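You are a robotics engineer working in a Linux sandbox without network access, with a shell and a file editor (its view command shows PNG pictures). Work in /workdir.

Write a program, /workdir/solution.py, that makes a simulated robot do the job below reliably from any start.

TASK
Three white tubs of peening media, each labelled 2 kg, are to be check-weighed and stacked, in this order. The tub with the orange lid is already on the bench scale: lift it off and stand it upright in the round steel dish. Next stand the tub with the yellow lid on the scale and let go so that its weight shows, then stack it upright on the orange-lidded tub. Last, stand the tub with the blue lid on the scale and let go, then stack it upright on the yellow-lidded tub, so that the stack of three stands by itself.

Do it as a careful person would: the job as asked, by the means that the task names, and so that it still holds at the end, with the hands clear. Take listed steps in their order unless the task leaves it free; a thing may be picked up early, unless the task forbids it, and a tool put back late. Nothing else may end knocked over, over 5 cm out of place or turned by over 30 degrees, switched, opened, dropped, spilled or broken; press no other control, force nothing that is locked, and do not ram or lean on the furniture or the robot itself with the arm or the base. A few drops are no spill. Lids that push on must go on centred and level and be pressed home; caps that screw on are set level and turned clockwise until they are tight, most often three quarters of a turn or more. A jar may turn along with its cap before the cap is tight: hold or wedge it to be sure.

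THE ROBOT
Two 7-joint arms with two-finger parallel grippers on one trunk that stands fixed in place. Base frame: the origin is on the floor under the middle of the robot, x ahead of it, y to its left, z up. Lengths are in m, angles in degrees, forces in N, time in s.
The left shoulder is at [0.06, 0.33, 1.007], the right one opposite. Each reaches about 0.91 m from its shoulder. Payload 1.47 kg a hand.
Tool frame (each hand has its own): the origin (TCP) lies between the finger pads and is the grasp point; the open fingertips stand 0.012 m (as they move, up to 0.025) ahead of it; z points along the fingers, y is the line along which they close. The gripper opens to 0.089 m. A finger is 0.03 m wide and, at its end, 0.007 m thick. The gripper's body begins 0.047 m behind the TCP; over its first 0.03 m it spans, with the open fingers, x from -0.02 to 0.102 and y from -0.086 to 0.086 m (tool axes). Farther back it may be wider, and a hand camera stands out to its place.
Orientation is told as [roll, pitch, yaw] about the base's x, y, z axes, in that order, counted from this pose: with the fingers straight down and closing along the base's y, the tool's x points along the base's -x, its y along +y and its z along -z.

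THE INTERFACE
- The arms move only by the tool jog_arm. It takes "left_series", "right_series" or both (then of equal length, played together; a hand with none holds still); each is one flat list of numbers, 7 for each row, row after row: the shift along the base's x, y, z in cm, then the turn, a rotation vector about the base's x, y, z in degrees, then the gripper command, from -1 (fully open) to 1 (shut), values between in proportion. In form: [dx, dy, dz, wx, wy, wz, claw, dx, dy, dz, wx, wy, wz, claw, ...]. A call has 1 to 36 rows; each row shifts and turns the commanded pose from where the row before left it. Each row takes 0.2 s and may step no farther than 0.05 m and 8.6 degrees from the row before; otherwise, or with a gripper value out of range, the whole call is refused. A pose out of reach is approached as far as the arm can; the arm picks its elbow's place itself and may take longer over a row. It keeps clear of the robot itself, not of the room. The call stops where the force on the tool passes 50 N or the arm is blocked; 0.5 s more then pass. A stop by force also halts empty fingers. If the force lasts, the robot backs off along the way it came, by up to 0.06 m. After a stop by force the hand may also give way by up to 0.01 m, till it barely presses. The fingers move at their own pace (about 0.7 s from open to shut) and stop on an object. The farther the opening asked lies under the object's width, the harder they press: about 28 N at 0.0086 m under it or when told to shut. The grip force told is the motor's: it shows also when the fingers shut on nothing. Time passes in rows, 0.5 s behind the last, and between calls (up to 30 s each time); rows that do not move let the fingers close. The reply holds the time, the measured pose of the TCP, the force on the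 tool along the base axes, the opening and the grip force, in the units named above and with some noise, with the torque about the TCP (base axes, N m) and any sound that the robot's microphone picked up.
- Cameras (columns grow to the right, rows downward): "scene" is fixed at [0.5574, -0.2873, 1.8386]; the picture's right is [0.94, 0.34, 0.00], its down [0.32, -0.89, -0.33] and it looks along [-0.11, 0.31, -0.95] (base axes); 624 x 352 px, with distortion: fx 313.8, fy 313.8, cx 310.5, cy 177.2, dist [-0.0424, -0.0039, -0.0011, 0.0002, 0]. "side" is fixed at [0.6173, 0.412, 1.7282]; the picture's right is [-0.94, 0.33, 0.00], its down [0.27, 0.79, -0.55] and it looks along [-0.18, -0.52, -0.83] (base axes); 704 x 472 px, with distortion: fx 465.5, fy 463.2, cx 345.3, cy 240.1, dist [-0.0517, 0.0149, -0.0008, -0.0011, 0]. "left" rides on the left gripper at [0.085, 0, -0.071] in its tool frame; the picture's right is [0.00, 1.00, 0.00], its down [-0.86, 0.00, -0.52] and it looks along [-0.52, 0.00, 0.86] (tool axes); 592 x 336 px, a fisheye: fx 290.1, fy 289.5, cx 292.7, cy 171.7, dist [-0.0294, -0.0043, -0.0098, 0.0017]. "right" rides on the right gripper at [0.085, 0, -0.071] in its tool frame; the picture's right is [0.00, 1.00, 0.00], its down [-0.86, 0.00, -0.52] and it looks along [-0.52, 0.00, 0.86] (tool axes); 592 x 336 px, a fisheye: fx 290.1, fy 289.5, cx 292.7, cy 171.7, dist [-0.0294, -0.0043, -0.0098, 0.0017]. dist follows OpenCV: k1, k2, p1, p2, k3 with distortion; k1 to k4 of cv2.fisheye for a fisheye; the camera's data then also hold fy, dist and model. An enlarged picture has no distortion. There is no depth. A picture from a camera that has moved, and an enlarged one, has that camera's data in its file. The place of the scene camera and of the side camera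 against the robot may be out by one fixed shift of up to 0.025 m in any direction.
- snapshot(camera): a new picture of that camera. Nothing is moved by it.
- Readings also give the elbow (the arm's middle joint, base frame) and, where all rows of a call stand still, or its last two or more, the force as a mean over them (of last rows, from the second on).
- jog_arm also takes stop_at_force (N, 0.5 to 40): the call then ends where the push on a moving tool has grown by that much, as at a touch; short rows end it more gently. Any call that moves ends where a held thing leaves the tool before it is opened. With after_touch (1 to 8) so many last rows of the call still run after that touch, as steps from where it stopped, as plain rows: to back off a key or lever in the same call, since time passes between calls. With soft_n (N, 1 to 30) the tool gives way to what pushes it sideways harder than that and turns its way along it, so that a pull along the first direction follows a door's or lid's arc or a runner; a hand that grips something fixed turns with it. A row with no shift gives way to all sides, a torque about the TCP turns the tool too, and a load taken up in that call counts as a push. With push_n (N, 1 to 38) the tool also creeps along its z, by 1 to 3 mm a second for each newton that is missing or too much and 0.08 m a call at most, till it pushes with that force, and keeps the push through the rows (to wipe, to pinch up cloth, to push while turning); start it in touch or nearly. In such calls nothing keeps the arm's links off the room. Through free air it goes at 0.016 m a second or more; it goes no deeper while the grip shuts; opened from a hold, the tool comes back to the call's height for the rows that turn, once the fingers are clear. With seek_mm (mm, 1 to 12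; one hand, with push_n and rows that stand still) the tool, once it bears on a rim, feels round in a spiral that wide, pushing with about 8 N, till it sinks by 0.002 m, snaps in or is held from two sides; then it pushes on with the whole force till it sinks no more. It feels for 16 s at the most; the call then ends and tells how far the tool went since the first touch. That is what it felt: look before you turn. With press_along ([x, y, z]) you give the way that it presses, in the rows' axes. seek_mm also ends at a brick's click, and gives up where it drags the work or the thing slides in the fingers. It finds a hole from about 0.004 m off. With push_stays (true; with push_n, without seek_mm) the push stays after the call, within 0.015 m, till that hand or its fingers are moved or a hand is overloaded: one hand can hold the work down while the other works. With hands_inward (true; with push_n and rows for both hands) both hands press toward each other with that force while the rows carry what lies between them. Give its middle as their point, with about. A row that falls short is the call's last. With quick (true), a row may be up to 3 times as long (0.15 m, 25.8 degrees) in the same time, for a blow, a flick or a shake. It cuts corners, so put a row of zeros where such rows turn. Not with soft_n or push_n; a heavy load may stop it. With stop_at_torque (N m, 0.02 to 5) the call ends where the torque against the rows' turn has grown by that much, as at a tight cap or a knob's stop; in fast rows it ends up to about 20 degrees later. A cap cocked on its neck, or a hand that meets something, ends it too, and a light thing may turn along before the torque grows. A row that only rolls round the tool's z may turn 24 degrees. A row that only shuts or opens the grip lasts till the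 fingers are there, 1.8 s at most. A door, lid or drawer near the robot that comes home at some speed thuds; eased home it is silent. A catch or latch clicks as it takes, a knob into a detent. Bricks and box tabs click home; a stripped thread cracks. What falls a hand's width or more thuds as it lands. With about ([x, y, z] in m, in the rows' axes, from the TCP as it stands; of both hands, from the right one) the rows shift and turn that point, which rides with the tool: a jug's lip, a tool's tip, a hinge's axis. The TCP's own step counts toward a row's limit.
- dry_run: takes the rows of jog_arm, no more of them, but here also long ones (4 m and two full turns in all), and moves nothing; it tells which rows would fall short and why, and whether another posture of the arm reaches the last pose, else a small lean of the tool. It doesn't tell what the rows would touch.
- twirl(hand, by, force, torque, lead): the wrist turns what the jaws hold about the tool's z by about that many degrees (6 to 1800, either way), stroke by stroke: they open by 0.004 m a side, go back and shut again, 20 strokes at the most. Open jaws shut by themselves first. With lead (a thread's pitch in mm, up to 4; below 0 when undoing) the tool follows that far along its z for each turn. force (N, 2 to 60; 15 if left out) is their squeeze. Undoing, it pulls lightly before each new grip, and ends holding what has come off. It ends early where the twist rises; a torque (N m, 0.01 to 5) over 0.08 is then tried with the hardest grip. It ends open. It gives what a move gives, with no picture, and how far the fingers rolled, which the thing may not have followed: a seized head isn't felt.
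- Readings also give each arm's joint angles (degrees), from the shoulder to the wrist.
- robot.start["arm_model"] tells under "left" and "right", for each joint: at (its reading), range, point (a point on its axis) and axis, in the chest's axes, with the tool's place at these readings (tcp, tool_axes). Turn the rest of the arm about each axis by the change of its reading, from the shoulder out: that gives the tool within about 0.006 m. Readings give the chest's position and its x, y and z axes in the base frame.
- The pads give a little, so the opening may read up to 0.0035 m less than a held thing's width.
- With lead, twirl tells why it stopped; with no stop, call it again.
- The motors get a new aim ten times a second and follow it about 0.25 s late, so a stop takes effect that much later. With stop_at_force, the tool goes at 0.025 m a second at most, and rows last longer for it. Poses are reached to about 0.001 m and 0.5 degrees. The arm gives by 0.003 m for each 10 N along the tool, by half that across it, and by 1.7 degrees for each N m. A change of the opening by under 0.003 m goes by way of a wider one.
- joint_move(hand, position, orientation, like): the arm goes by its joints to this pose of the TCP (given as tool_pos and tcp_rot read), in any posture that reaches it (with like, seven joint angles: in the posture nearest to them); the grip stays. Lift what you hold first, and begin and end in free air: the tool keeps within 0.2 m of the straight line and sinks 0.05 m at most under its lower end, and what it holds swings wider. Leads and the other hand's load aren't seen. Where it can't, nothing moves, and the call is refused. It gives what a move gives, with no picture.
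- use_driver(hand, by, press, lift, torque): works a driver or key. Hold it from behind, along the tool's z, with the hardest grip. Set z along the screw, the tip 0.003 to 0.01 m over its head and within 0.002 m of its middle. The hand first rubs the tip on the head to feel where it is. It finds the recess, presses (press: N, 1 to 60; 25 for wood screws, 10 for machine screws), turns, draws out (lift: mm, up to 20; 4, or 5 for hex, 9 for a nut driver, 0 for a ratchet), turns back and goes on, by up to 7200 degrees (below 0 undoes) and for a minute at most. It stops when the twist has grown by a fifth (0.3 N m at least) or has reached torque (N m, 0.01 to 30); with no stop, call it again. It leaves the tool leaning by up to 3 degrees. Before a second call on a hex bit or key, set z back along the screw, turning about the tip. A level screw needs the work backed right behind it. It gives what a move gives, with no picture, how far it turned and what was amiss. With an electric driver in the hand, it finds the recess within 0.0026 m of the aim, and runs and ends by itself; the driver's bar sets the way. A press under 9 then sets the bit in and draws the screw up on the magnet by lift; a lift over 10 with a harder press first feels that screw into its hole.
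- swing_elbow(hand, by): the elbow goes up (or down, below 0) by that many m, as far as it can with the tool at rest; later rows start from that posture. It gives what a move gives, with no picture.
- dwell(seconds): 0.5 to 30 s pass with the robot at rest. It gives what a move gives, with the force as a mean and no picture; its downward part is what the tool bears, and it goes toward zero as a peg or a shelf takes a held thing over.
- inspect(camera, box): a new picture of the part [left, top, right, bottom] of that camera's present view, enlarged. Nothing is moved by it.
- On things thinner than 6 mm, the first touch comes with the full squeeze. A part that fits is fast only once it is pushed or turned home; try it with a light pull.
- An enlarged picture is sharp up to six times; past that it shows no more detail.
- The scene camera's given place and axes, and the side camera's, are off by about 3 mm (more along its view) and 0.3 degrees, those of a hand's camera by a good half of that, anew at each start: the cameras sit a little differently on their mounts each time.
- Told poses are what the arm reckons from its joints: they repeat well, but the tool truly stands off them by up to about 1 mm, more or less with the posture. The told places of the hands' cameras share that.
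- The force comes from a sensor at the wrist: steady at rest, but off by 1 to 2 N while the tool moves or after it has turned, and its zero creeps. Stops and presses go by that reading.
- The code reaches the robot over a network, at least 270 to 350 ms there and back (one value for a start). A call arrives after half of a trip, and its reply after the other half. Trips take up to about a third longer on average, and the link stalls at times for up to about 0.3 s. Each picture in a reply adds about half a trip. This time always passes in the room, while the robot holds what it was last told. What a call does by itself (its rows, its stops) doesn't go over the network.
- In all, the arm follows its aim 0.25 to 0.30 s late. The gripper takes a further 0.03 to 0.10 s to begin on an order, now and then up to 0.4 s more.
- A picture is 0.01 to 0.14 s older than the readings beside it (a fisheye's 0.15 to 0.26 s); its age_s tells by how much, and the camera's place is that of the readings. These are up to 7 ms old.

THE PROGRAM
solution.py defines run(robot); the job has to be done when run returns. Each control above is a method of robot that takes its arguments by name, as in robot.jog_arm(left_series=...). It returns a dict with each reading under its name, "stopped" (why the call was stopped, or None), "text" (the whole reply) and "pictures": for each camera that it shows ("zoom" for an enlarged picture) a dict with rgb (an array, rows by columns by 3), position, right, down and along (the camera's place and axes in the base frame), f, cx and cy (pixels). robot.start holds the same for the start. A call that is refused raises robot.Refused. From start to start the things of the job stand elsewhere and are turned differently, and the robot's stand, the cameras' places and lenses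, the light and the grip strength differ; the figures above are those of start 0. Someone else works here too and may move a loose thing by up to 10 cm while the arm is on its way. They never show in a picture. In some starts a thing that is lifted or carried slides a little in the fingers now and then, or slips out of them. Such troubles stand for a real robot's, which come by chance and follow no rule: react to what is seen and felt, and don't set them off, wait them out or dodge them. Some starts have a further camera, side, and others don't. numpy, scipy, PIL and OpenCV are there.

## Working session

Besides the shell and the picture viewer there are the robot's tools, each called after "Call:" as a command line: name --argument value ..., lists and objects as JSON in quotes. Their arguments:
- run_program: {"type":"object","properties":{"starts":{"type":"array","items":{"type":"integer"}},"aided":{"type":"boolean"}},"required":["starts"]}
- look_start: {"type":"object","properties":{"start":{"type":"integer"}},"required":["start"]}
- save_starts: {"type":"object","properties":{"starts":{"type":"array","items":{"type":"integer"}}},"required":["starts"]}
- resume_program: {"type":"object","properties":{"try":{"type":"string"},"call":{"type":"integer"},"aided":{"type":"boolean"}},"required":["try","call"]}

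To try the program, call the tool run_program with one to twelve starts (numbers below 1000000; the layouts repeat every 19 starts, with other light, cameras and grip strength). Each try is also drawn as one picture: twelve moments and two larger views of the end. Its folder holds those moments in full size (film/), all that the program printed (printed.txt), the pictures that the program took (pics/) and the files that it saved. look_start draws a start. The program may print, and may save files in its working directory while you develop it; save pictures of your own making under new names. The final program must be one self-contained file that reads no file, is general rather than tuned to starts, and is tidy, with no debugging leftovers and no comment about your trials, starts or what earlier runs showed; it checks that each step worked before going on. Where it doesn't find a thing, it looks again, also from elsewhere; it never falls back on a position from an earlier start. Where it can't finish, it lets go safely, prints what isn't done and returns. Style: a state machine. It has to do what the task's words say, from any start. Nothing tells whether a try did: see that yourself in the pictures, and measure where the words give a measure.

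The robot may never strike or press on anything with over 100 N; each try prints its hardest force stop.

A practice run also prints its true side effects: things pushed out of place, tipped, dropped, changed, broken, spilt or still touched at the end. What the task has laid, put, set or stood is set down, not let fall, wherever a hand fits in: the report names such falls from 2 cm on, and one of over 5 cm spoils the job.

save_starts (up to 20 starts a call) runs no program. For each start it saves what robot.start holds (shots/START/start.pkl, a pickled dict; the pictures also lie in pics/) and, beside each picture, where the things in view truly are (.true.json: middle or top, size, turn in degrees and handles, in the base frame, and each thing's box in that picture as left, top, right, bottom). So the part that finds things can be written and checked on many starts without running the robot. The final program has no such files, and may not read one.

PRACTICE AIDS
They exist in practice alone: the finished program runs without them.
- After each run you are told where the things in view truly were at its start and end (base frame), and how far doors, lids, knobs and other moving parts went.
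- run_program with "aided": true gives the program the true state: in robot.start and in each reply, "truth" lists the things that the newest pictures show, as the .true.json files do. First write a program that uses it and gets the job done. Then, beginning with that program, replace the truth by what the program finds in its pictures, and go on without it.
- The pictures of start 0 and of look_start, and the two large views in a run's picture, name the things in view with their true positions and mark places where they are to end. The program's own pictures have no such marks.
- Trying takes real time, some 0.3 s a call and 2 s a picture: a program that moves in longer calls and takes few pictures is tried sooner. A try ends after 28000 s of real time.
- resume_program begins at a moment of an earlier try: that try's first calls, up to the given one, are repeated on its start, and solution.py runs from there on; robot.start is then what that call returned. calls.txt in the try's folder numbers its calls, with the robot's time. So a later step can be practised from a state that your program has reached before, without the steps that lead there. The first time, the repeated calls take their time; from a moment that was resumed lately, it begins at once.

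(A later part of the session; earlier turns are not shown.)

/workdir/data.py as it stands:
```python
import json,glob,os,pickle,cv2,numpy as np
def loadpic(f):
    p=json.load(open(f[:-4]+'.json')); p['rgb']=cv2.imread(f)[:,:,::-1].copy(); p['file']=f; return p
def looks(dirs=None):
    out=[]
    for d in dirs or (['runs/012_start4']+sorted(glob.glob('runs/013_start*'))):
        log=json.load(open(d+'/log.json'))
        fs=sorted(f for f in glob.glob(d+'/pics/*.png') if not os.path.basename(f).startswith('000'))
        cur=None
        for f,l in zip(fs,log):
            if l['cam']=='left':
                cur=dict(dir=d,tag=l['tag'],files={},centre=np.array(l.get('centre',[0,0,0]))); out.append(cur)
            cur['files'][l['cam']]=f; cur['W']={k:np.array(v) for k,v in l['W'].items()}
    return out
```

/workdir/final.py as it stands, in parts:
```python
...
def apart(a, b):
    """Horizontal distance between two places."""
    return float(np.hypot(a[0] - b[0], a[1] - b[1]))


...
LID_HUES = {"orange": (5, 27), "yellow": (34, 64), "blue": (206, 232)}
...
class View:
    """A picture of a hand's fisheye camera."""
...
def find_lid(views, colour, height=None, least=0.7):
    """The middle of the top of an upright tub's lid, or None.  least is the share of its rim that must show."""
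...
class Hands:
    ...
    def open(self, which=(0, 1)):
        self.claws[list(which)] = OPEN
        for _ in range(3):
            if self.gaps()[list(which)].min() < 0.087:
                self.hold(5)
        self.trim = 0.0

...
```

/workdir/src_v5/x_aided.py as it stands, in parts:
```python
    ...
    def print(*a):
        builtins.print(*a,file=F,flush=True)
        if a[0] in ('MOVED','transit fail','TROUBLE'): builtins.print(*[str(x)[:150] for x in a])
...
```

Call:
run_program --starts '[101,102,103,104,105,106,107,108,109,110,111,112]' --aided false

```text
start 101: the program ran to its end; ended at 454 s after 214 calls; force stops 0; side effects: none; picture: runs/054_start101/film.png
truly, at the start (base frame, m): coarse steel shot tub middle [0.58, -0.12, 0.928], turned -90.0 degrees; steel parts dish middle [0.6, 0.06, 0.871], turned -90.0 degrees; fine steel shot tub middle [0.6, 0.2, 0.91], turned -90.0 degrees; bench scale middle [0.58, -0.12, 0.859], turned -90.0 degrees; ceramic bead tub middle [0.59, -0.28, 0.91], turned -90.0 degrees; bench scale tare button middle [0.494, -0.175, 0.869], slid to -0.0 (shut 0.0, open 0.002)
truly, at the end (base frame, m): coarse steel shot tub middle [0.598, 0.06, 0.924], turned -95.0 degrees; steel parts dish middle [0.6, 0.06, 0.871], turned -90.0 degrees; fine steel shot tub middle [0.598, 0.059, 1.044], turned -45.0 degrees; bench scale middle [0.58, -0.12, 0.859], turned -90.0 degrees; ceramic bead tub middle [0.596, 0.064, 1.164], turned -109.0 degrees; bench scale tare button middle [0.494, -0.175, 0.869], slid to -0.0 (shut 0.0, open 0.002)
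truly, parts that move: bench scale tare button slides from 0 (shut) to 2 (open) mm: -0 at the start, -0 to -0 on the way, -0 at the end; start button slides from 0 (shut) to 4 (open) mm: -0 at the start, -0 to -0 on the way, -0 at the end; stop button slides from 0 (shut) to 4 (open) mm: -0 at the start, -0 to -0 on the way, -0 at the end
Done: the tubs are weighed and stand stacked in the dish.

start 102: the program ran to its end; ended at 517 s after 230 calls; force stops 0; side effects: none; picture: runs/054_start102/film.png
truly, at the start (base frame, m): coarse steel shot tub middle [0.53, -0.12, 0.928], turned -90.0 degrees; steel parts dish middle [0.55, 0.06, 0.871], turned -90.0 degrees; fine steel shot tub middle [0.55, 0.2, 0.91], turned -90.0 degrees; bench scale middle [0.53, -0.12, 0.859], turned -90.0 degrees; ceramic bead tub middle [0.54, -0.28, 0.91], turned -90.0 degrees; bench scale tare button middle [0.444, -0.175, 0.869], slid to -0.0 (shut 0.0, open 0.002)
truly, at the end (base frame, m): coarse steel shot tub middle [0.549, 0.061, 0.924], turned -75.0 degrees; steel parts dish middle [0.55, 0.06, 0.871], turned -90.0 degrees; fine steel shot tub middle [0.549, 0.06, 1.044], turned -45.0 degrees; bench scale middle [0.53, -0.12, 0.859], turned -90.0 degrees; ceramic bead tub middle [0.548, 0.068, 1.164], turned -122.0 degrees; bench scale tare button middle [0.444, -0.175, 0.869], slid to -0.0 (shut 0.0, open 0.002)
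truly, parts that move: bench scale tare button slides from 0 (shut) to 2 (open) mm: -0 at the start, -0 to -0 on the way, -0 at the end; start button slides from 0 (shut) to 4 (open) mm: -0 at the start, -0 to -0 on the way, -0 at the end; stop button slides from 0 (shut) to 4 (open) mm: -0 at the start, -0 to -0 on the way, -0 at the end
Done: the tubs are weighed and stand stacked in the dish.

start 103: the program ran to its end; ended at 344 s after 166 calls; force stops 0; side effects: none; picture: runs/054_start103/film.png
truly, at the start (base frame, m): coarse steel shot tub middle [0.53, -0.07, 0.928], turned -90.0 degrees; steel parts dish middle [0.55, 0.11, 0.871], turned -90.0 degrees; fine steel shot tub middle [0.55, 0.25, 0.91], turned -90.0 degrees; bench scale middle [0.53, -0.07, 0.859], turned -90.0 degrees; ceramic bead tub middle [0.54, -0.23, 0.91], turned -90.0 degrees; bench scale tare button middle [0.444, -0.125, 0.869], slid to -0.0 (shut 0.0, open 0.002)
truly, at the end (base frame, m): coarse steel shot tub middle [0.548, 0.109, 0.924], turned -85.0 degrees; steel parts dish middle [0.55, 0.11, 0.871], turned -90.0 degrees; fine steel shot tub middle [0.548, 0.109, 1.044], turned -39.0 degrees; bench scale middle [0.53, -0.07, 0.859], turned -90.0 degrees; ceramic bead tub middle [0.549, 0.108, 1.164], turned -110.0 degrees; bench scale tare button middle [0.444, -0.125, 0.869], slid to -0.0 (shut 0.0, open 0.002)
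truly, parts that move: bench scale tare button slides from 0 (shut) to 2 (open) mm: -0 at the start, -0 to -0 on the way, -0 at the end; start button slides from 0 (shut) to 4 (open) mm: -0 at the start, -0 to -0 on the way, -0 at the end; stop button slides from 0 (shut) to 4 (open) mm: -0 at the start, -0 to -0 on the way, -0 at the end
Done: the tubs are weighed and stand stacked in the dish.

start 104: the program ran to its end; ended at 350 s after 163 calls; force stops 0; side effects: none; picture: runs/054_start104/film.png
truly, at the start (base frame, m): coarse steel shot tub middle [0.63, -0.07, 0.928], turned -90.0 degrees; steel parts dish middle [0.65, 0.11, 0.871], turned -90.0 degrees; fine steel shot tub middle [0.65, 0.25, 0.91], turned -90.0 degrees; bench scale middle [0.63, -0.07, 0.859], turned -90.0 degrees; ceramic bead tub middle [0.64, -0.23, 0.91], turned -90.0 degrees; bench scale tare button middle [0.544, -0.125, 0.869], slid to -0.0 (shut 0.0, open 0.002)
truly, at the end (base frame, m): coarse steel shot tub middle [0.648, 0.11, 0.924], turned -90.0 degrees; steel parts dish middle [0.65, 0.109, 0.871], turned -90.0 degrees; fine steel shot tub middle [0.647, 0.113, 1.044], turned -69.0 degrees; bench scale middle [0.63, -0.07, 0.859], turned -90.0 degrees; ceramic bead tub middle [0.646, 0.114, 1.164], turned -104.0 degrees; bench scale tare button middle [0.544, -0.125, 0.869], slid to -0.0 (shut 0.0, open 0.002)
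truly, parts that move: bench scale tare button slides from 0 (shut) to 2 (open) mm: -0 at the start, -0 to -0 on the way, -0 at the end; start button slides from 0 (shut) to 4 (open) mm: -0 at the start, -0 to -0 on the way, -0 at the end; stop button slides from 0 (shut) to 4 (open) mm: -0 at the start, -0 to -0 on the way, -0 at the end
Done: the tubs are weighed and stand stacked in the dish.

start 105: the program ran to its end; ended at 393 s after 188 calls; force stops 0; side effects: none; picture: runs/054_start105/film.png
truly, at the start (base frame, m): coarse steel shot tub middle [0.58, -0.07, 0.928], turned -90.0 degrees; steel parts dish middle [0.6, 0.11, 0.871], turned -90.0 degrees; fine steel shot tub middle [0.6, 0.25, 0.91], turned -90.0 degrees; bench scale middle [0.58, -0.07, 0.859], turned -90.0 degrees; ceramic bead tub middle [0.59, -0.23, 0.91], turned -90.0 degrees
truly, at the end (base frame, m): coarse steel shot tub middle [0.598, 0.106, 0.924], turned -74.0 degrees; steel parts dish middle [0.601, 0.11, 0.871], turned -90.0 degrees; fine steel shot tub middle [0.596, 0.105, 1.044], turned -35.0 degrees; bench scale middle [0.58, -0.07, 0.859], turned -90.0 degrees; ceramic bead tub middle [0.593, 0.106, 1.164], turned -110.0 degrees; bench scale tare button middle [0.494, -0.125, 0.869], slid to -0.0 (shut 0.0, open 0.002)
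truly, parts that move: bench scale tare button slides from 0 (shut) to 2 (open) mm: -0 at the start, -0 to -0 on the way, -0 at the end; stop button slides from 0 (shut) to 4 (open) mm: -0 at the start, -0 to -0 on the way, -0 at the end; start button slides from 0 (shut) to 4 (open) mm: -0 at the start, -0 to -0 on the way, -0 at the end
Done: the tubs are weighed and stand stacked in the dish.

start 106: the program ran to its end; ended at 633 s after 278 calls; force stops 0; side effects: none; picture: runs/054_start106/film.png
truly, at the start (base frame, m): coarse steel shot tub middle [0.58, -0.12, 0.928], turned -90.0 degrees; steel parts dish middle [0.6, 0.06, 0.871], turned -90.0 degrees; fine steel shot tub middle [0.6, 0.2, 0.91], turned -90.0 degrees; bench scale middle [0.58, -0.12, 0.859], turned -90.0 degrees; ceramic bead tub middle [0.59, -0.28, 0.91], turned -90.0 degrees
truly, at the end (base frame, m): coarse steel shot tub middle [0.596, 0.06, 0.924], turned -40.0 degrees; steel parts dish middle [0.6, 0.06, 0.871], turned -90.0 degrees; fine steel shot tub middle [0.596, 0.06, 1.044], turned -35.0 degrees; bench scale middle [0.58, -0.12, 0.859], turned -90.0 degrees; ceramic bead tub middle [0.594, 0.062, 1.164], turned -107.0 degrees; bench scale tare button middle [0.494, -0.175, 0.869], slid to -0.0 (shut 0.0, open 0.002)
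truly, parts that move: bench scale tare button slides from 0 (shut) to 2 (open) mm: -0 at the start, -0 to -0 on the way, -0 at the end; start button slides from 0 (shut) to 4 (open) mm: -0 at the start, -0 to -0 on the way, -0 at the end; stop button slides from 0 (shut) to 4 (open) mm: -0 at the start, -0 to -0 on the way, -0 at the end
Done: the tubs are weighed and stand stacked in the dish.

start 107: the program ran to its end; ended at 355 s after 161 calls; force stops 0; side effects: none; picture: runs/054_start107/film.png
truly, at the start (base frame, m): coarse steel shot tub middle [0.53, -0.12, 0.928], turned -90.0 degrees; steel parts dish middle [0.55, 0.06, 0.871], turned -90.0 degrees; fine steel shot tub middle [0.55, 0.2, 0.91], turned -90.0 degrees; bench scale middle [0.53, -0.12, 0.859], turned -90.0 degrees; ceramic bead tub middle [0.54, -0.28, 0.91], turned -90.0 degrees; bench scale tare button middle [0.444, -0.175, 0.869], slid to -0.0 (shut 0.0, open 0.002)
truly, at the end (base frame, m): coarse steel shot tub middle [0.547, 0.058, 0.924], turned -85.0 degrees; steel parts dish middle [0.55, 0.06, 0.871], turned -90.0 degrees; fine steel shot tub middle [0.546, 0.058, 1.044], turned -45.0 degrees; bench scale middle [0.53, -0.12, 0.859], turned -90.0 degrees; ceramic bead tub middle [0.545, 0.058, 1.164], turned -111.0 degrees; bench scale tare button middle [0.444, -0.175, 0.869], slid to -0.0 (shut 0.0, open 0.002)
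truly, parts that move: bench scale tare button slides from 0 (shut) to 2 (open) mm: -0 at the start, -0 to -0 on the way, -0 at the end; start button slides from 0 (shut) to 4 (open) mm: -0 at the start, -0 to -0 on the way, -0 at the end; main switch turns from 0 (shut) to 90 (open) degrees: 90 at the start, 90 to 90 on the way, 90 at the end; stop button slides from 0 (shut) to 4 (open) mm: -0 at the start, -0 to -0 on the way, -0 at the end
Done: the tubs are weighed and stand stacked in the dish.

start 108: the program ran to its end; ended at 384 s after 181 calls; force stops 0; side effects: none; picture: runs/054_start108/film.png
truly, at the start (base frame, m): coarse steel shot tub middle [0.53, -0.07, 0.928], turned -90.0 degrees; steel parts dish middle [0.55, 0.11, 0.871], turned -90.0 degrees; fine steel shot tub middle [0.55, 0.25, 0.91], turned -90.0 degrees; bench scale middle [0.53, -0.07, 0.859], turned -90.0 degrees; ceramic bead tub middle [0.54, -0.23, 0.91], turned -90.0 degrees
truly, at the end (base frame, m): coarse steel shot tub middle [0.549, 0.109, 0.924], turned -85.0 degrees; steel parts dish middle [0.55, 0.11, 0.871], turned -90.0 degrees; fine steel shot tub middle [0.549, 0.109, 1.044], turned -92.0 degrees; bench scale middle [0.53, -0.07, 0.859], turned -90.0 degrees; ceramic bead tub middle [0.549, 0.11, 1.164], turned -110.0 degrees; bench scale tare button middle [0.444, -0.125, 0.869], slid to -0.0 (shut 0.0, open 0.002)
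truly, parts that move: bench scale tare button slides from 0 (shut) to 2 (open) mm: -0 at the start, -0 to -0 on the way, -0 at the end; start button slides from 0 (shut) to 4 (open) mm: -0 at the start, -0 to -0 on the way, -0 at the end; stop button slides from 0 (shut) to 4 (open) mm: -0 at the start, -0 to -0 on the way, -0 at the end
Done: the tubs are weighed and stand stacked in the dish.

start 109: the program ran to its end; ended at 348 s after 167 calls; force stops 0; side effects: none; picture: runs/054_start109/film.png
truly, at the start (base frame, m): coarse steel shot tub middle [0.63, -0.07, 0.928], turned -90.0 degrees; steel parts dish middle [0.65, 0.11, 0.871], turned -90.0 degrees; fine steel shot tub middle [0.65, 0.25, 0.91], turned -90.0 degrees; bench scale middle [0.63, -0.07, 0.859], turned -90.0 degrees; ceramic bead tub middle [0.64, -0.23, 0.91], turned -90.0 degrees
truly, at the end (base frame, m): coarse steel shot tub middle [0.648, 0.109, 0.924], turned -90.0 degrees; steel parts dish middle [0.65, 0.11, 0.871], turned -90.0 degrees; fine steel shot tub middle [0.648, 0.11, 1.044], turned -58.0 degrees; bench scale middle [0.63, -0.07, 0.859], turned -90.0 degrees; ceramic bead tub middle [0.648, 0.109, 1.164], turned -114.0 degrees; bench scale tare button middle [0.544, -0.125, 0.869], slid to -0.0 (shut 0.0, open 0.002)
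truly, parts that move: bench scale tare button slides from 0 (shut) to 2 (open) mm: -0 at the start, -0 to -0 on the way, -0 at the end; start button slides from 0 (shut) to 4 (open) mm: -0 at the start, -0 to -0 on the way, -0 at the end; stop button slides from 0 (shut) to 4 (open) mm: -0 at the start, -0 to -0 on the way, -0 at the end
Done: the tubs are weighed and stand stacked in the dish.

start 110: the program ran to its end; ended at 410 s after 190 calls; force stops 0; side effects: none; picture: runs/054_start110/film.png
truly, at the start (base frame, m): coarse steel shot tub middle [0.58, -0.07, 0.928], turned -90.0 degrees; steel parts dish middle [0.6, 0.11, 0.871], turned -90.0 degrees; fine steel shot tub middle [0.6, 0.25, 0.91], turned -90.0 degrees; bench scale middle [0.58, -0.07, 0.859], turned -90.0 degrees; ceramic bead tub middle [0.59, -0.23, 0.91], turned -90.0 degrees; bench scale tare button middle [0.494, -0.125, 0.869], slid to -0.0 (shut 0.0, open 0.002)
truly, at the end (base frame, m): coarse steel shot tub middle [0.596, 0.109, 0.924], turned -79.0 degrees; steel parts dish middle [0.6, 0.11, 0.871], turned -90.0 degrees; fine steel shot tub middle [0.595, 0.11, 1.044], turned -84.0 degrees; bench scale middle [0.58, -0.07, 0.859], turned -90.0 degrees; ceramic bead tub middle [0.595, 0.112, 1.164], turned -110.0 degrees; bench scale tare button middle [0.494, -0.125, 0.869], slid to -0.0 (shut 0.0, open 0.002)
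truly, parts that move: bench scale tare button slides from 0 (shut) to 2 (open) mm: -0 at the start, -0 to -0 on the way, -0 at the end; start button slides from 0 (shut) to 4 (open) mm: -0 at the start, -0 to -0 on the way, -0 at the end; stop button slides from 0 (shut) to 4 (open) mm: -0 at the start, -0 to -0 on the way, -0 at the end; main switch turns from 0 (shut) to 90 (open) degrees: 90 at the start, 90 to 90 on the way, 90 at the end
Done: the tubs are weighed and stand stacked in the dish.

start 111: the program ran to its end; ended at 349 s after 164 calls; force stops 0; side effects: none; picture: runs/054_start111/film.png
truly, at the start (base frame, m): coarse steel shot tub middle [0.63, -0.07, 0.928], turned -90.0 degrees; steel parts dish middle [0.65, 0.11, 0.871], turned -90.0 degrees; fine steel shot tub middle [0.65, 0.25, 0.91], turned -90.0 degrees; bench scale middle [0.63, -0.07, 0.859], turned -90.0 degrees; ceramic bead tub middle [0.64, -0.23, 0.91], turned -90.0 degrees; bench scale tare button middle [0.544, -0.125, 0.869], slid to -0.0 (shut 0.0, open 0.002)
truly, at the end (base frame, m): coarse steel shot tub middle [0.649, 0.11, 0.924], turned -90.0 degrees; steel parts dish middle [0.65, 0.11, 0.871], turned -90.0 degrees; fine steel shot tub middle [0.648, 0.11, 1.044], turned -74.0 degrees; bench scale middle [0.63, -0.07, 0.859], turned -90.0 degrees; ceramic bead tub middle [0.648, 0.111, 1.164], turned -109.0 degrees; bench scale tare button middle [0.544, -0.125, 0.869], slid to -0.0 (shut 0.0, open 0.002)
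truly, parts that move: bench scale tare button slides from 0 (shut) to 2 (open) mm: -0 at the start, -0 to -0 on the way, -0 at the end; start button slides from 0 (shut) to 4 (open) mm: -0 at the start, -0 to -0 on the way, -0 at the end; stop button slides from 0 (shut) to 4 (open) mm: -0 at the start, -0 to -0 on the way, -0 at the end
Done: the tubs are weighed and stand stacked in the dish.

start 112: the program ran to its end; ended at 419 s after 196 calls; force stops 0; side effects: none; picture: runs/054_start112/film.png
truly, at the start (base frame, m): coarse steel shot tub middle [0.58, -0.07, 0.928], turned -90.0 degrees; steel parts dish middle [0.6, 0.11, 0.871], turned -90.0 degrees; fine steel shot tub middle [0.6, 0.25, 0.91], turned -90.0 degrees; bench scale middle [0.58, -0.07, 0.859], turned -90.0 degrees; ceramic bead tub middle [0.59, -0.23, 0.91], turned -90.0 degrees; bench scale tare button middle [0.494, -0.125, 0.869], slid to -0.0 (shut 0.0, open 0.002)
truly, at the end (base frame, m): coarse steel shot tub middle [0.599, 0.11, 0.924], turned -80.0 degrees; steel parts dish middle [0.6, 0.11, 0.871], turned -90.0 degrees; fine steel shot tub middle [0.599, 0.109, 1.044], turned -36.0 degrees; bench scale middle [0.58, -0.07, 0.859], turned -90.0 degrees; ceramic bead tub middle [0.599, 0.109, 1.164], turned -132.0 degrees; bench scale tare button middle [0.494, -0.125, 0.869], slid to -0.0 (shut 0.0, open 0.002)
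truly, parts that move: bench scale tare button slides from 0 (shut) to 2 (open) mm: -0 at the start, -0 to -0 on the way, -0 at the end; start button slides from 0 (shut) to 4 (open) mm: -0 at the start, -0 to -0 on the way, -0 at the end; stop button slides from 0 (shut) to 4 (open) mm: -0 at the start, -0 to -0 on the way, -0 at the end
Done: the tubs are weighed and stand stacked in the dish.
```

```bash
cd /workdir; ls runs/054_start106; ls runs/054_start106/pics | head -6; ls runs/054_start106/pics | wc -l; cat runs/054_start106/pics/$(ls runs/054_start106/pics | grep json | sed -n 6p); echo; sed -n 1,12p runs/054_start106/calls.txt; cat q1.py | head -20
```

```text
calls.txt
film
film.png
pics
printed.txt
solution.py
000_left.json
000_left.png
000_right.json
000_right.png
000_scene.json
000_scene.png
244
{"position": [0.4855, -0.0733, 1.316], "right": [0.9959, 0.0904, -0.0062], "down": [0.0864, -0.9679, -0.2364], "along": [-0.0274, 0.2349, -0.9717], "f": 290.1, "cx": 292.7, "cy": 171.7, "fy": 289.5, "dist": [-0.0294, -0.0043, -0.0098, 0.0017], "model": "fisheye", "age_s": 0.172}
1 4.1 s jog_arm
2 6.7 s jog_arm
3 7.1 s snapshot
4 7.6 s snapshot
5 15.0 s jog_arm
6 15.3 s snapshot
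7 15.8 s snapshot
8 21.1 s jog_arm
9 21.4 s snapshot
10 22.0 s snapshot
11 25.2 s jog_arm
12 25.6 s snapshot
import sys,glob,time,numpy as np
exec(open('final.py').read().replace('    return best\n\n\ndef circle','    return (*best,least)\ndef circle').replace('(None, UP), 0.3','(None, UP), 0.6'))
from data import *
for d,c,sl in (('043_start55','blue',slice(0,10)),('032_start55','blue',slice(-18,None)),('032_start57','orange',slice(-18,None)),('032_start61','yellow',slice(-18,None)),('032_start64','yellow',slice(-18,None))):
    fs=sorted(glob.glob(f'runs/{d}/pics/*.png'))[sl]
    print(d)
    for a,b in zip(fs[::2],fs[1::2]):
        v=[View(loadpic(f)) for f in (a,b)]; t=time.time(); r=find_tipped(v,c)
        if r[0] is not None: print('  ',a[-12:-9],(r[0]*1000).round(),'az %.0f tilt %.0f'%(np.degrees(np.arctan2(r[1][1],r[1][0])),np.degrees(np.arccos(r[1][2]))),'%.1fs'%(time.time()-t),round(r[2],2))
```

View /workdir/runs/054_start106/film.png

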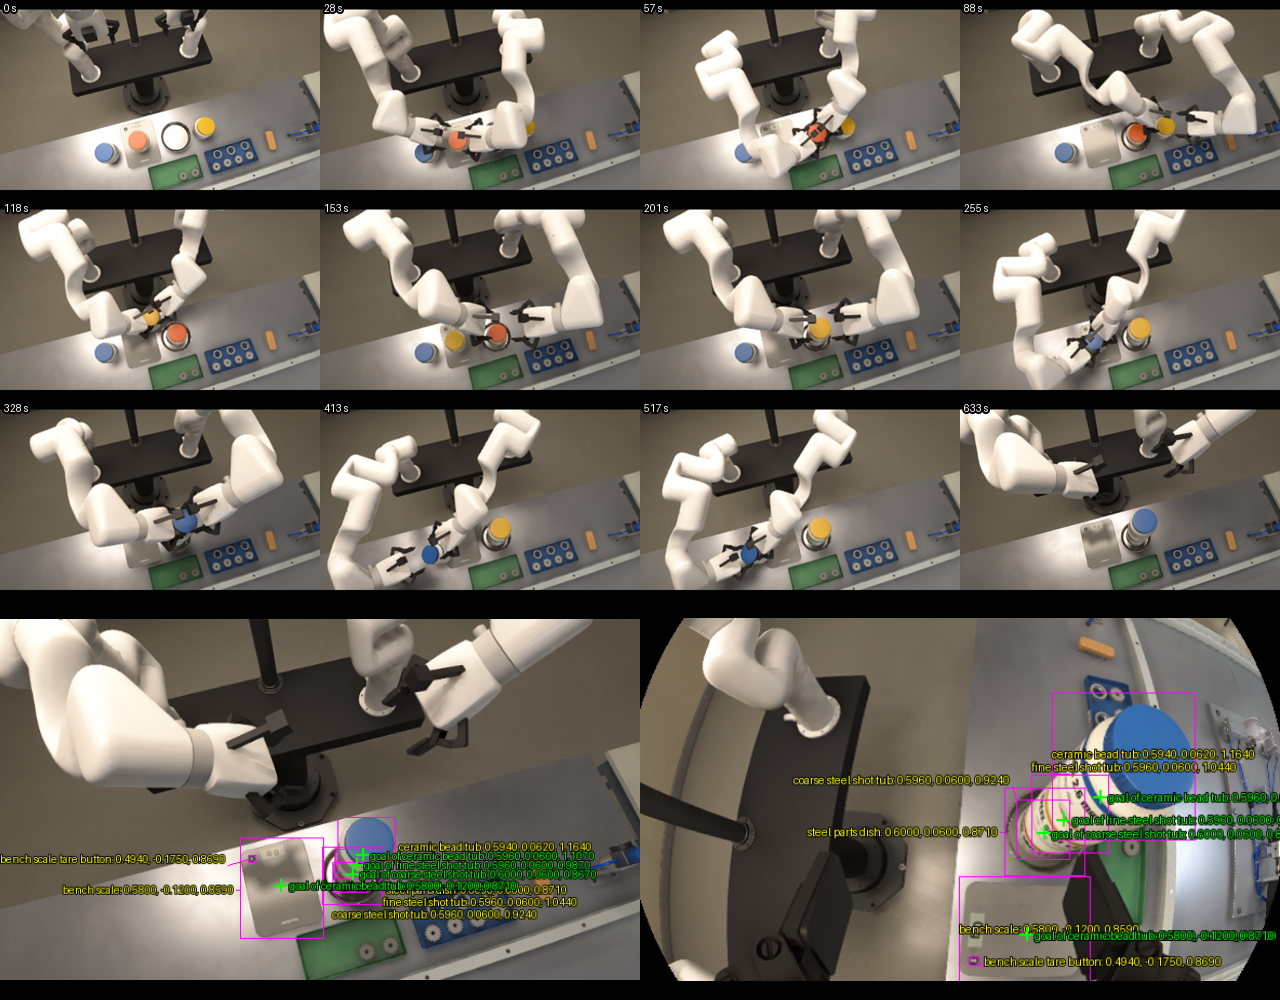

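```bash
cd /workdir && cat > tl.py <<'E'
import sys,glob,re,json,numpy as np
exec(open('final.py').read())
from data import *
from multiprocessing import Pool
def one(d):
    calls=[l.split() for l in open(d+'/calls.txt')]
    snaps=[(int(c[0]),float(c[1])) for c in calls if c[3]=='snapshot']
    fs=[f for f in sorted(glob.glob(d+'/pics/*.png')) if not f.split('/')[-1].startswith('000')]
    assert len(fs)==len(snaps),(len(fs),len(snaps))
    ev=[(float(c[1]),f"[{c[3]}]") for c in calls if c[3] in('dwell',)]
    last={}
    for k in range(0,len(fs),2):
        v=[View(loadpic(f)) for f in fs[k:k+2]]
        mid=np.mean([x.position for x in v],axis=0); sep=np.linalg.norm(v[0].position-v[1].position)
        for c in LID_HUES:
            p=find_lid(v,c)
            if p is not None and apart(p,mid)<.14 and (c not in last or np.linalg.norm(p-last[c])>.009):
                last[c]=p; ev.append((snaps[k][1],f"#{snaps[k][0]}{c[0]}({p[0]*1e3:.0f},{p[1]*1e3:.0f},{p[2]*1e3:.0f})"))
    return d[5:]+' '+' '.join(e[1] for e in sorted(ev))
for r in Pool(2).map(one,sorted(x for a in sys.argv[1:] for x in glob.glob(a))): print(r)
E
OMP_NUM_THREADS=1 python3 tl.py 'runs/054*'
```

```text
054_start101 #9o(581,-120,985) #21o(588,-59,1031) #24o(600,60,1032) #34o(599,59,982) #40y(600,199,967) #62y(504,-39,1010) #68y(582,-136,1010) [dwell] #77y(580,-138,986) #95y(587,-73,1130) #98y(600,58,1130) #107y(598,57,1101) #113b(591,-280,966) #163b(589,-274,1017) #166b(580,-133,1015) [dwell] #176b(579,-135,984) #197b(559,-64,1236) #200b(601,65,1236) #210b(597,62,1218)
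054_start102 #3o(532,-123,985) #21o(537,-59,1035) #24o(549,61,1035) #34o(550,60,983) #40y(551,199,969) #57y(450,-38,1016) #60y(528,-135,1014) [dwell] #70y(530,-138,987) #91y(537,-72,1131) #94y(550,60,1132) #102y(549,59,1102) #108b(541,-280,967) #124b(541,-279,1011) #127b(529,-135,1013) [dwell] #137b(529,-134,986) #164b(525,-126,984) #197b(517,-116,985) #213b(528,-53,1249) #216b(550,69,1249) #226b(550,68,1220)
054_start103 #3o(530,-73,987) #21o(536,-11,1039) #24o(549,107,1039) #33o(547,107,985) #39y(549,248,971) #53y(448,11,1005) #56y(526,-84,1004) [dwell] #67y(530,-85,989) #83y(536,-20,1133) #86y(548,108,1133) #96y(547,107,1105) #102b(540,-232,969) #118b(538,-232,1013) #122b(526,-87,1017) [dwell] #132b(529,-87,988) #149b(535,-21,1253) #152b(548,109,1253) #162b(550,105,1221)
054_start104 #15o(628,-68,989) #27o(633,-8,1033) #30o(645,112,1033) #39o(647,112,985) #45y(649,252,971) #59y(548,15,1015) #62y(626,-82,1014) [dwell] #71y(626,-78,989) #86y(631,-15,1133) #89y(646,111,1129) #99y(645,115,1105) #105b(639,-229,970) #117b(637,-230,1016) #120b(625,-84,1017) [dwell] #130b(627,-83,988) #146b(632,-17,1252) #150b(645,118,1251) #159b(646,114,1222)
054_start105 #3o(580,-72,987) #23o(582,-11,1028) #28o(597,114,986) #50o(596,115,1030) #58o(595,105,985) #64y(598,250,971) #79y(497,10,1016) #82y(574,-86,1015) [dwell] #93y(576,-85,989) #109y(582,-20,1125) #113y(595,107,1125) #123y(595,105,1105) #129b(588,-231,969) #142b(586,-231,1014) #145b(578,-86,1015) [dwell] #156b(580,-85,988) #172b(584,-22,1252) #175b(597,104,1252) #184b(595,104,1223)
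054_start106 #9o(579,-121,988) #21o(585,-60,1036) #24o(596,59,1036) #34o(596,60,984) #40y(599,199,970) #54y(499,-40,1016) #57y(577,-135,1015) [dwell] #67y(578,-135,988) #82y(583,-69,1132) #85y(595,60,1132) #93y(595,59,1104) #99b(590,-280,968) #111b(590,-278,1015) #114b(577,-134,1015) [dwell] #124b(578,-134,987) #142b(583,-66,1234) #162b(609,-252,960) #168b(608,-251,976) #242b(606,-261,968) #261b(585,-68,1242) #265b(599,61,1242) #274b(595,60,1223)
054_start107 #3o(528,-121,985) #21o(532,-57,1037) #24o(544,61,1037) #33o(546,60,985) #39y(548,200,970) #54y(445,-38,1016) #57y(523,-135,1015) [dwell] #66y(525,-133,988) #85y(529,-70,1133) #88y(542,60,1133) #96y(545,59,1104) #102b(538,-279,970) #115b(537,-280,1014) #119b(524,-135,1015) [dwell] #129b(525,-135,988) #145b(531,-70,1251) #148b(543,59,1251) #157b(543,59,1223)
054_start108 #3o(530,-71,986) #21o(536,-10,1037) #24o(548,110,1037) #33o(549,109,984) #39y(549,250,970) #55y(503,245,970) #71y(451,11,1017) #75y(528,-85,1014) [dwell] #84y(527,-86,988) #99y(534,-21,1131) #102y(549,109,1132) #111y(549,108,1104) #117b(540,-229,969) #131b(539,-226,1009) #135b(527,-81,1011) [dwell] #145b(528,-83,987) #165b(535,-19,1250) #168b(549,107,1244) #177b(549,108,1220)
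054_start109 #15o(631,-71,986) #28o(612,-10,1032) #31o(652,112,1031) #41o(650,108,983) #47y(651,248,969) #62y(555,8,1005) #66y(633,-89,1003) [dwell] #76y(628,-88,986) #92y(637,-23,1127) #95y(650,108,1126) #105y(649,108,1102) #111b(581,-246,967) #123b(597,-191,1013) #126b(628,-83,1013) [dwell] #135b(627,-85,985) #151b(637,-19,1250) #154b(652,110,1250) #163b(650,108,1220)
054_start110 #3o(582,-71,982) #26o(587,-10,1028) #29o(599,111,1030) #37o(597,111,982) #43y(601,250,967) #54y(632,327,966) #78y(500,11,1011) #81y(580,-86,1011) [dwell] #91y(580,-83,986) #111y(586,-21,1125) #115y(598,109,1126) #123y(596,110,1101) #129b(590,-229,966) #144b(591,-229,1015) #147b(579,-85,1015) [dwell] #156b(578,-84,984) #175b(586,-19,1250) #178b(597,111,1251) #186b(595,112,1219)
054_start111 #15o(631,-70,989) #28o(612,-9,1038) #31o(651,111,1038) #39o(650,111,985) #45y(651,250,971) #58y(552,12,1016) #61y(631,-85,1015) [dwell] #72y(630,-85,989) #87y(637,-19,1132) #90y(651,111,1132) #100y(650,111,1104) #106b(642,-230,969) #118b(643,-228,1015) #121b(631,-84,1017) [dwell] #132b(630,-84,988) #148b(638,-19,1251) #151b(651,111,1253) #160b(650,111,1225)
054_start112 #3o(581,-72,985) #21o(586,-8,1034) #25o(599,112,1034) #35o(599,110,983) #41y(600,249,969) #56y(501,11,1013) #59y(579,-85,1013) [dwell] #69y(579,-86,987) #84y(586,-20,1125) #88y(600,111,1126) #98y(599,109,1103) #107b(590,-230,968) #123b(590,-229,1016) #126b(579,-88,1016) [dwell] #136b(579,-85,987) #161b(556,-74,980) #180b(571,-13,1250) #183b(600,111,1250) #192b(599,109,1222)
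```

```bash
cd /workdir && cat > cs.py <<'E'
import sys,glob
from PIL import Image,ImageDraw
# cs.py out run:from:to ...  prints call durations and makes a sheet of the left/right pictures
out=sys.argv[1]; tiles=[]
for a in sys.argv[2:]:
    r,lo,hi=a.split(':'); lo,hi=int(lo),int(hi); d='runs/'+r
    calls=[l.split() for l in open(d+'/calls.txt')]; t=[0]+[float(c[1]) for c in calls]
    print(r,' '.join(f"{'#'+c[0]+'S' if c[3]=='snapshot' else round(t[i+1]-t[i],1)}" for i,c in enumerate(calls) if lo<=int(c[0])<=hi and not(c[3]=='snapshot' and calls[i-1][3]=='snapshot')))
    snaps=[int(c[0]) for c in calls if c[3]=='snapshot']; fs=[f for f in sorted(glob.glob(d+'/pics/*.png')) if not f.split('/')[-1].startswith('000')]
    for k in range(0,len(fs),2):
        if lo<=snaps[k]<=hi:
            im=Image.open(fs[k]).convert('RGB').resize((296,168)); ImageDraw.Draw(im).text((3,3),f'{r[9:]} #{snaps[k]}',fill=(0,255,0)); tiles.append(im)
W=5; sheet=Image.new('RGB',(296*W,168*((len(tiles)+W-1)//W)))
for i,im in enumerate(tiles): sheet.paste(im,(296*(i%W),168*(i//W)))
sheet.save(out)
E
python3 cs.py pics/s106.png 054_start106:124:265; python3 cs.py pics/s_rest.png 054_start101:113:166 054_start102:137:213; python3 cs.py pics/s_rest2.png 054_start105:15:58 054_start108:39:72 054_start110:43:78 054_start112:140:180; python3 cs.py /tmp/x.png 054_start103:102:162
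```

```text
054_start106 #124S 9.2 #127S 8.4 #130S 2.3 5.3 #134S 2.5 2.7 5.0 1.7 1.6 3.9 #142S 4.1 #145S 2.3 2.1 1.6 2.1 2.0 2.1 3.1 4.9 1.7 2.3 1.9 3.7 #159S 3.8 #162S 6.1 #165S 8.5 #168S 3.7 #171S 2.3 4.6 3.5 #176S 8.6 #179S 8.3 #182S 2.3 4.6 3.4 #187S 8.2 #190S 8.3 #193S 2.2 4.6 3.5 #198S 8.1 #201S 8.1 #204S 2.3 4.6 3.5 #209S 8.3 #212S 8.5 #215S 2.3 5.3 #219S 2.2 2.5 1.3 2.3 2.5 2.6 2.4 2.7 4.0 2.3 2.8 2.1 2.6 3.9 4.2 2.0 2.1 2.1 2.0 3.9 3.6 #242S 6.5 #245S 8.5 #248S 2.3 5.3 #252S 2.9 2.7 4.3 4.3 1.6 4.1 1.7 #261S 3.9 1.7 #265S
054_start101 #113S 3.1 #116S 2.3 5.2 #120S 2.5 2.2 2.2 2.3 2.8 2.6 1.9 2.7 2.1 2.1 2.2 2.1 2.1 2.1 2.0 2.1 2.1 2.1 2.1 2.1 2.0 3.0 3.8 #145S 6.3 #148S 4.9 #151S 2.3 5.2 #155S 2.5 2.5 2.1 2.2 2.7 2.4 #163S 4.3 #166S
054_start102 #137S 8.5 #140S 8.4 #143S 2.3 5.2 #147S 2.3 2.7 5.0 2.9 1.9 2.8 2.7 4.1 2.1 2.0 2.1 2.0 2.1 3.0 3.7 #164S 8.6 #167S 8.5 #170S 2.3 5.2 #174S 2.3 2.1 2.0 2.2 2.5 2.3 2.0 2.7 1.8 5.2 4.8 4.2 2.2 2.7 2.1 2.2 2.0 2.0 2.2 2.9 5.4 #197S 2.5 #200S 4.8 #203S 2.3 5.2 #207S 3.0 2.7 5.3 4.3 #213S
054_start105 5.3 #16S 2.3 2.7 3.7 1.7 1.7 #23S 3.5 1.9 3.7 #28S 3.3 #31S 2.8 #34S 2.4 5.2 #38S 2.3 2.5 2.5 2.1 2.5 2.3 2.0 2.7 2.5 1.7 #50S 2.4 3.7 2.0 2.1 2.1 3.7 #58S
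054_start108 #39S 4.3 #42S 2.3 5.3 #46S 2.6 2.7 3.1 1.9 2.7 2.4 3.7 #55S 7.4 #58S 8.7 #61S 2.4 5.3 #65S 2.4 2.7 4.6 3.7 #71S
054_start110 #43S 4.3 #46S 2.4 4.7 3.5 #51S 5.0 #54S 8.5 #57S 10.0 #60S 4.1 #63S 2.4 5.0 #67S 2.3 2.6 2.7 1.7 4.0 1.7 4.9 1.6 3.3 #78S
054_start112 8.4 #142S 2.3 5.1 #146S 2.3 2.8 2.0 2.1 2.1 2.1 2.2 2.7 2.9 1.9 2.7 2.4 3.5 #161S 5.9 #164S 8.6 #167S 3.7 #170S 2.3 5.1 #174S 2.5 2.7 5.3 4.0 #180S
054_start103 #102S 3.1 #105S 2.3 5.2 #109S 2.5 2.2 2.1 2.4 2.7 2.4 1.7 #118S 4.6 1.7 #122S 2.8 3.1 2.0 2.1 2.0 3.3 3.6 2.8 #132S 7.8 #135S 7.6 #138S 2.3 5.3 #142S 2.7 2.6 5.2 1.7 3.6 #149S 3.8 #152S 2.3 2.4 2.0 2.1 2.0 2.1 2.0 3.6 #162S
```

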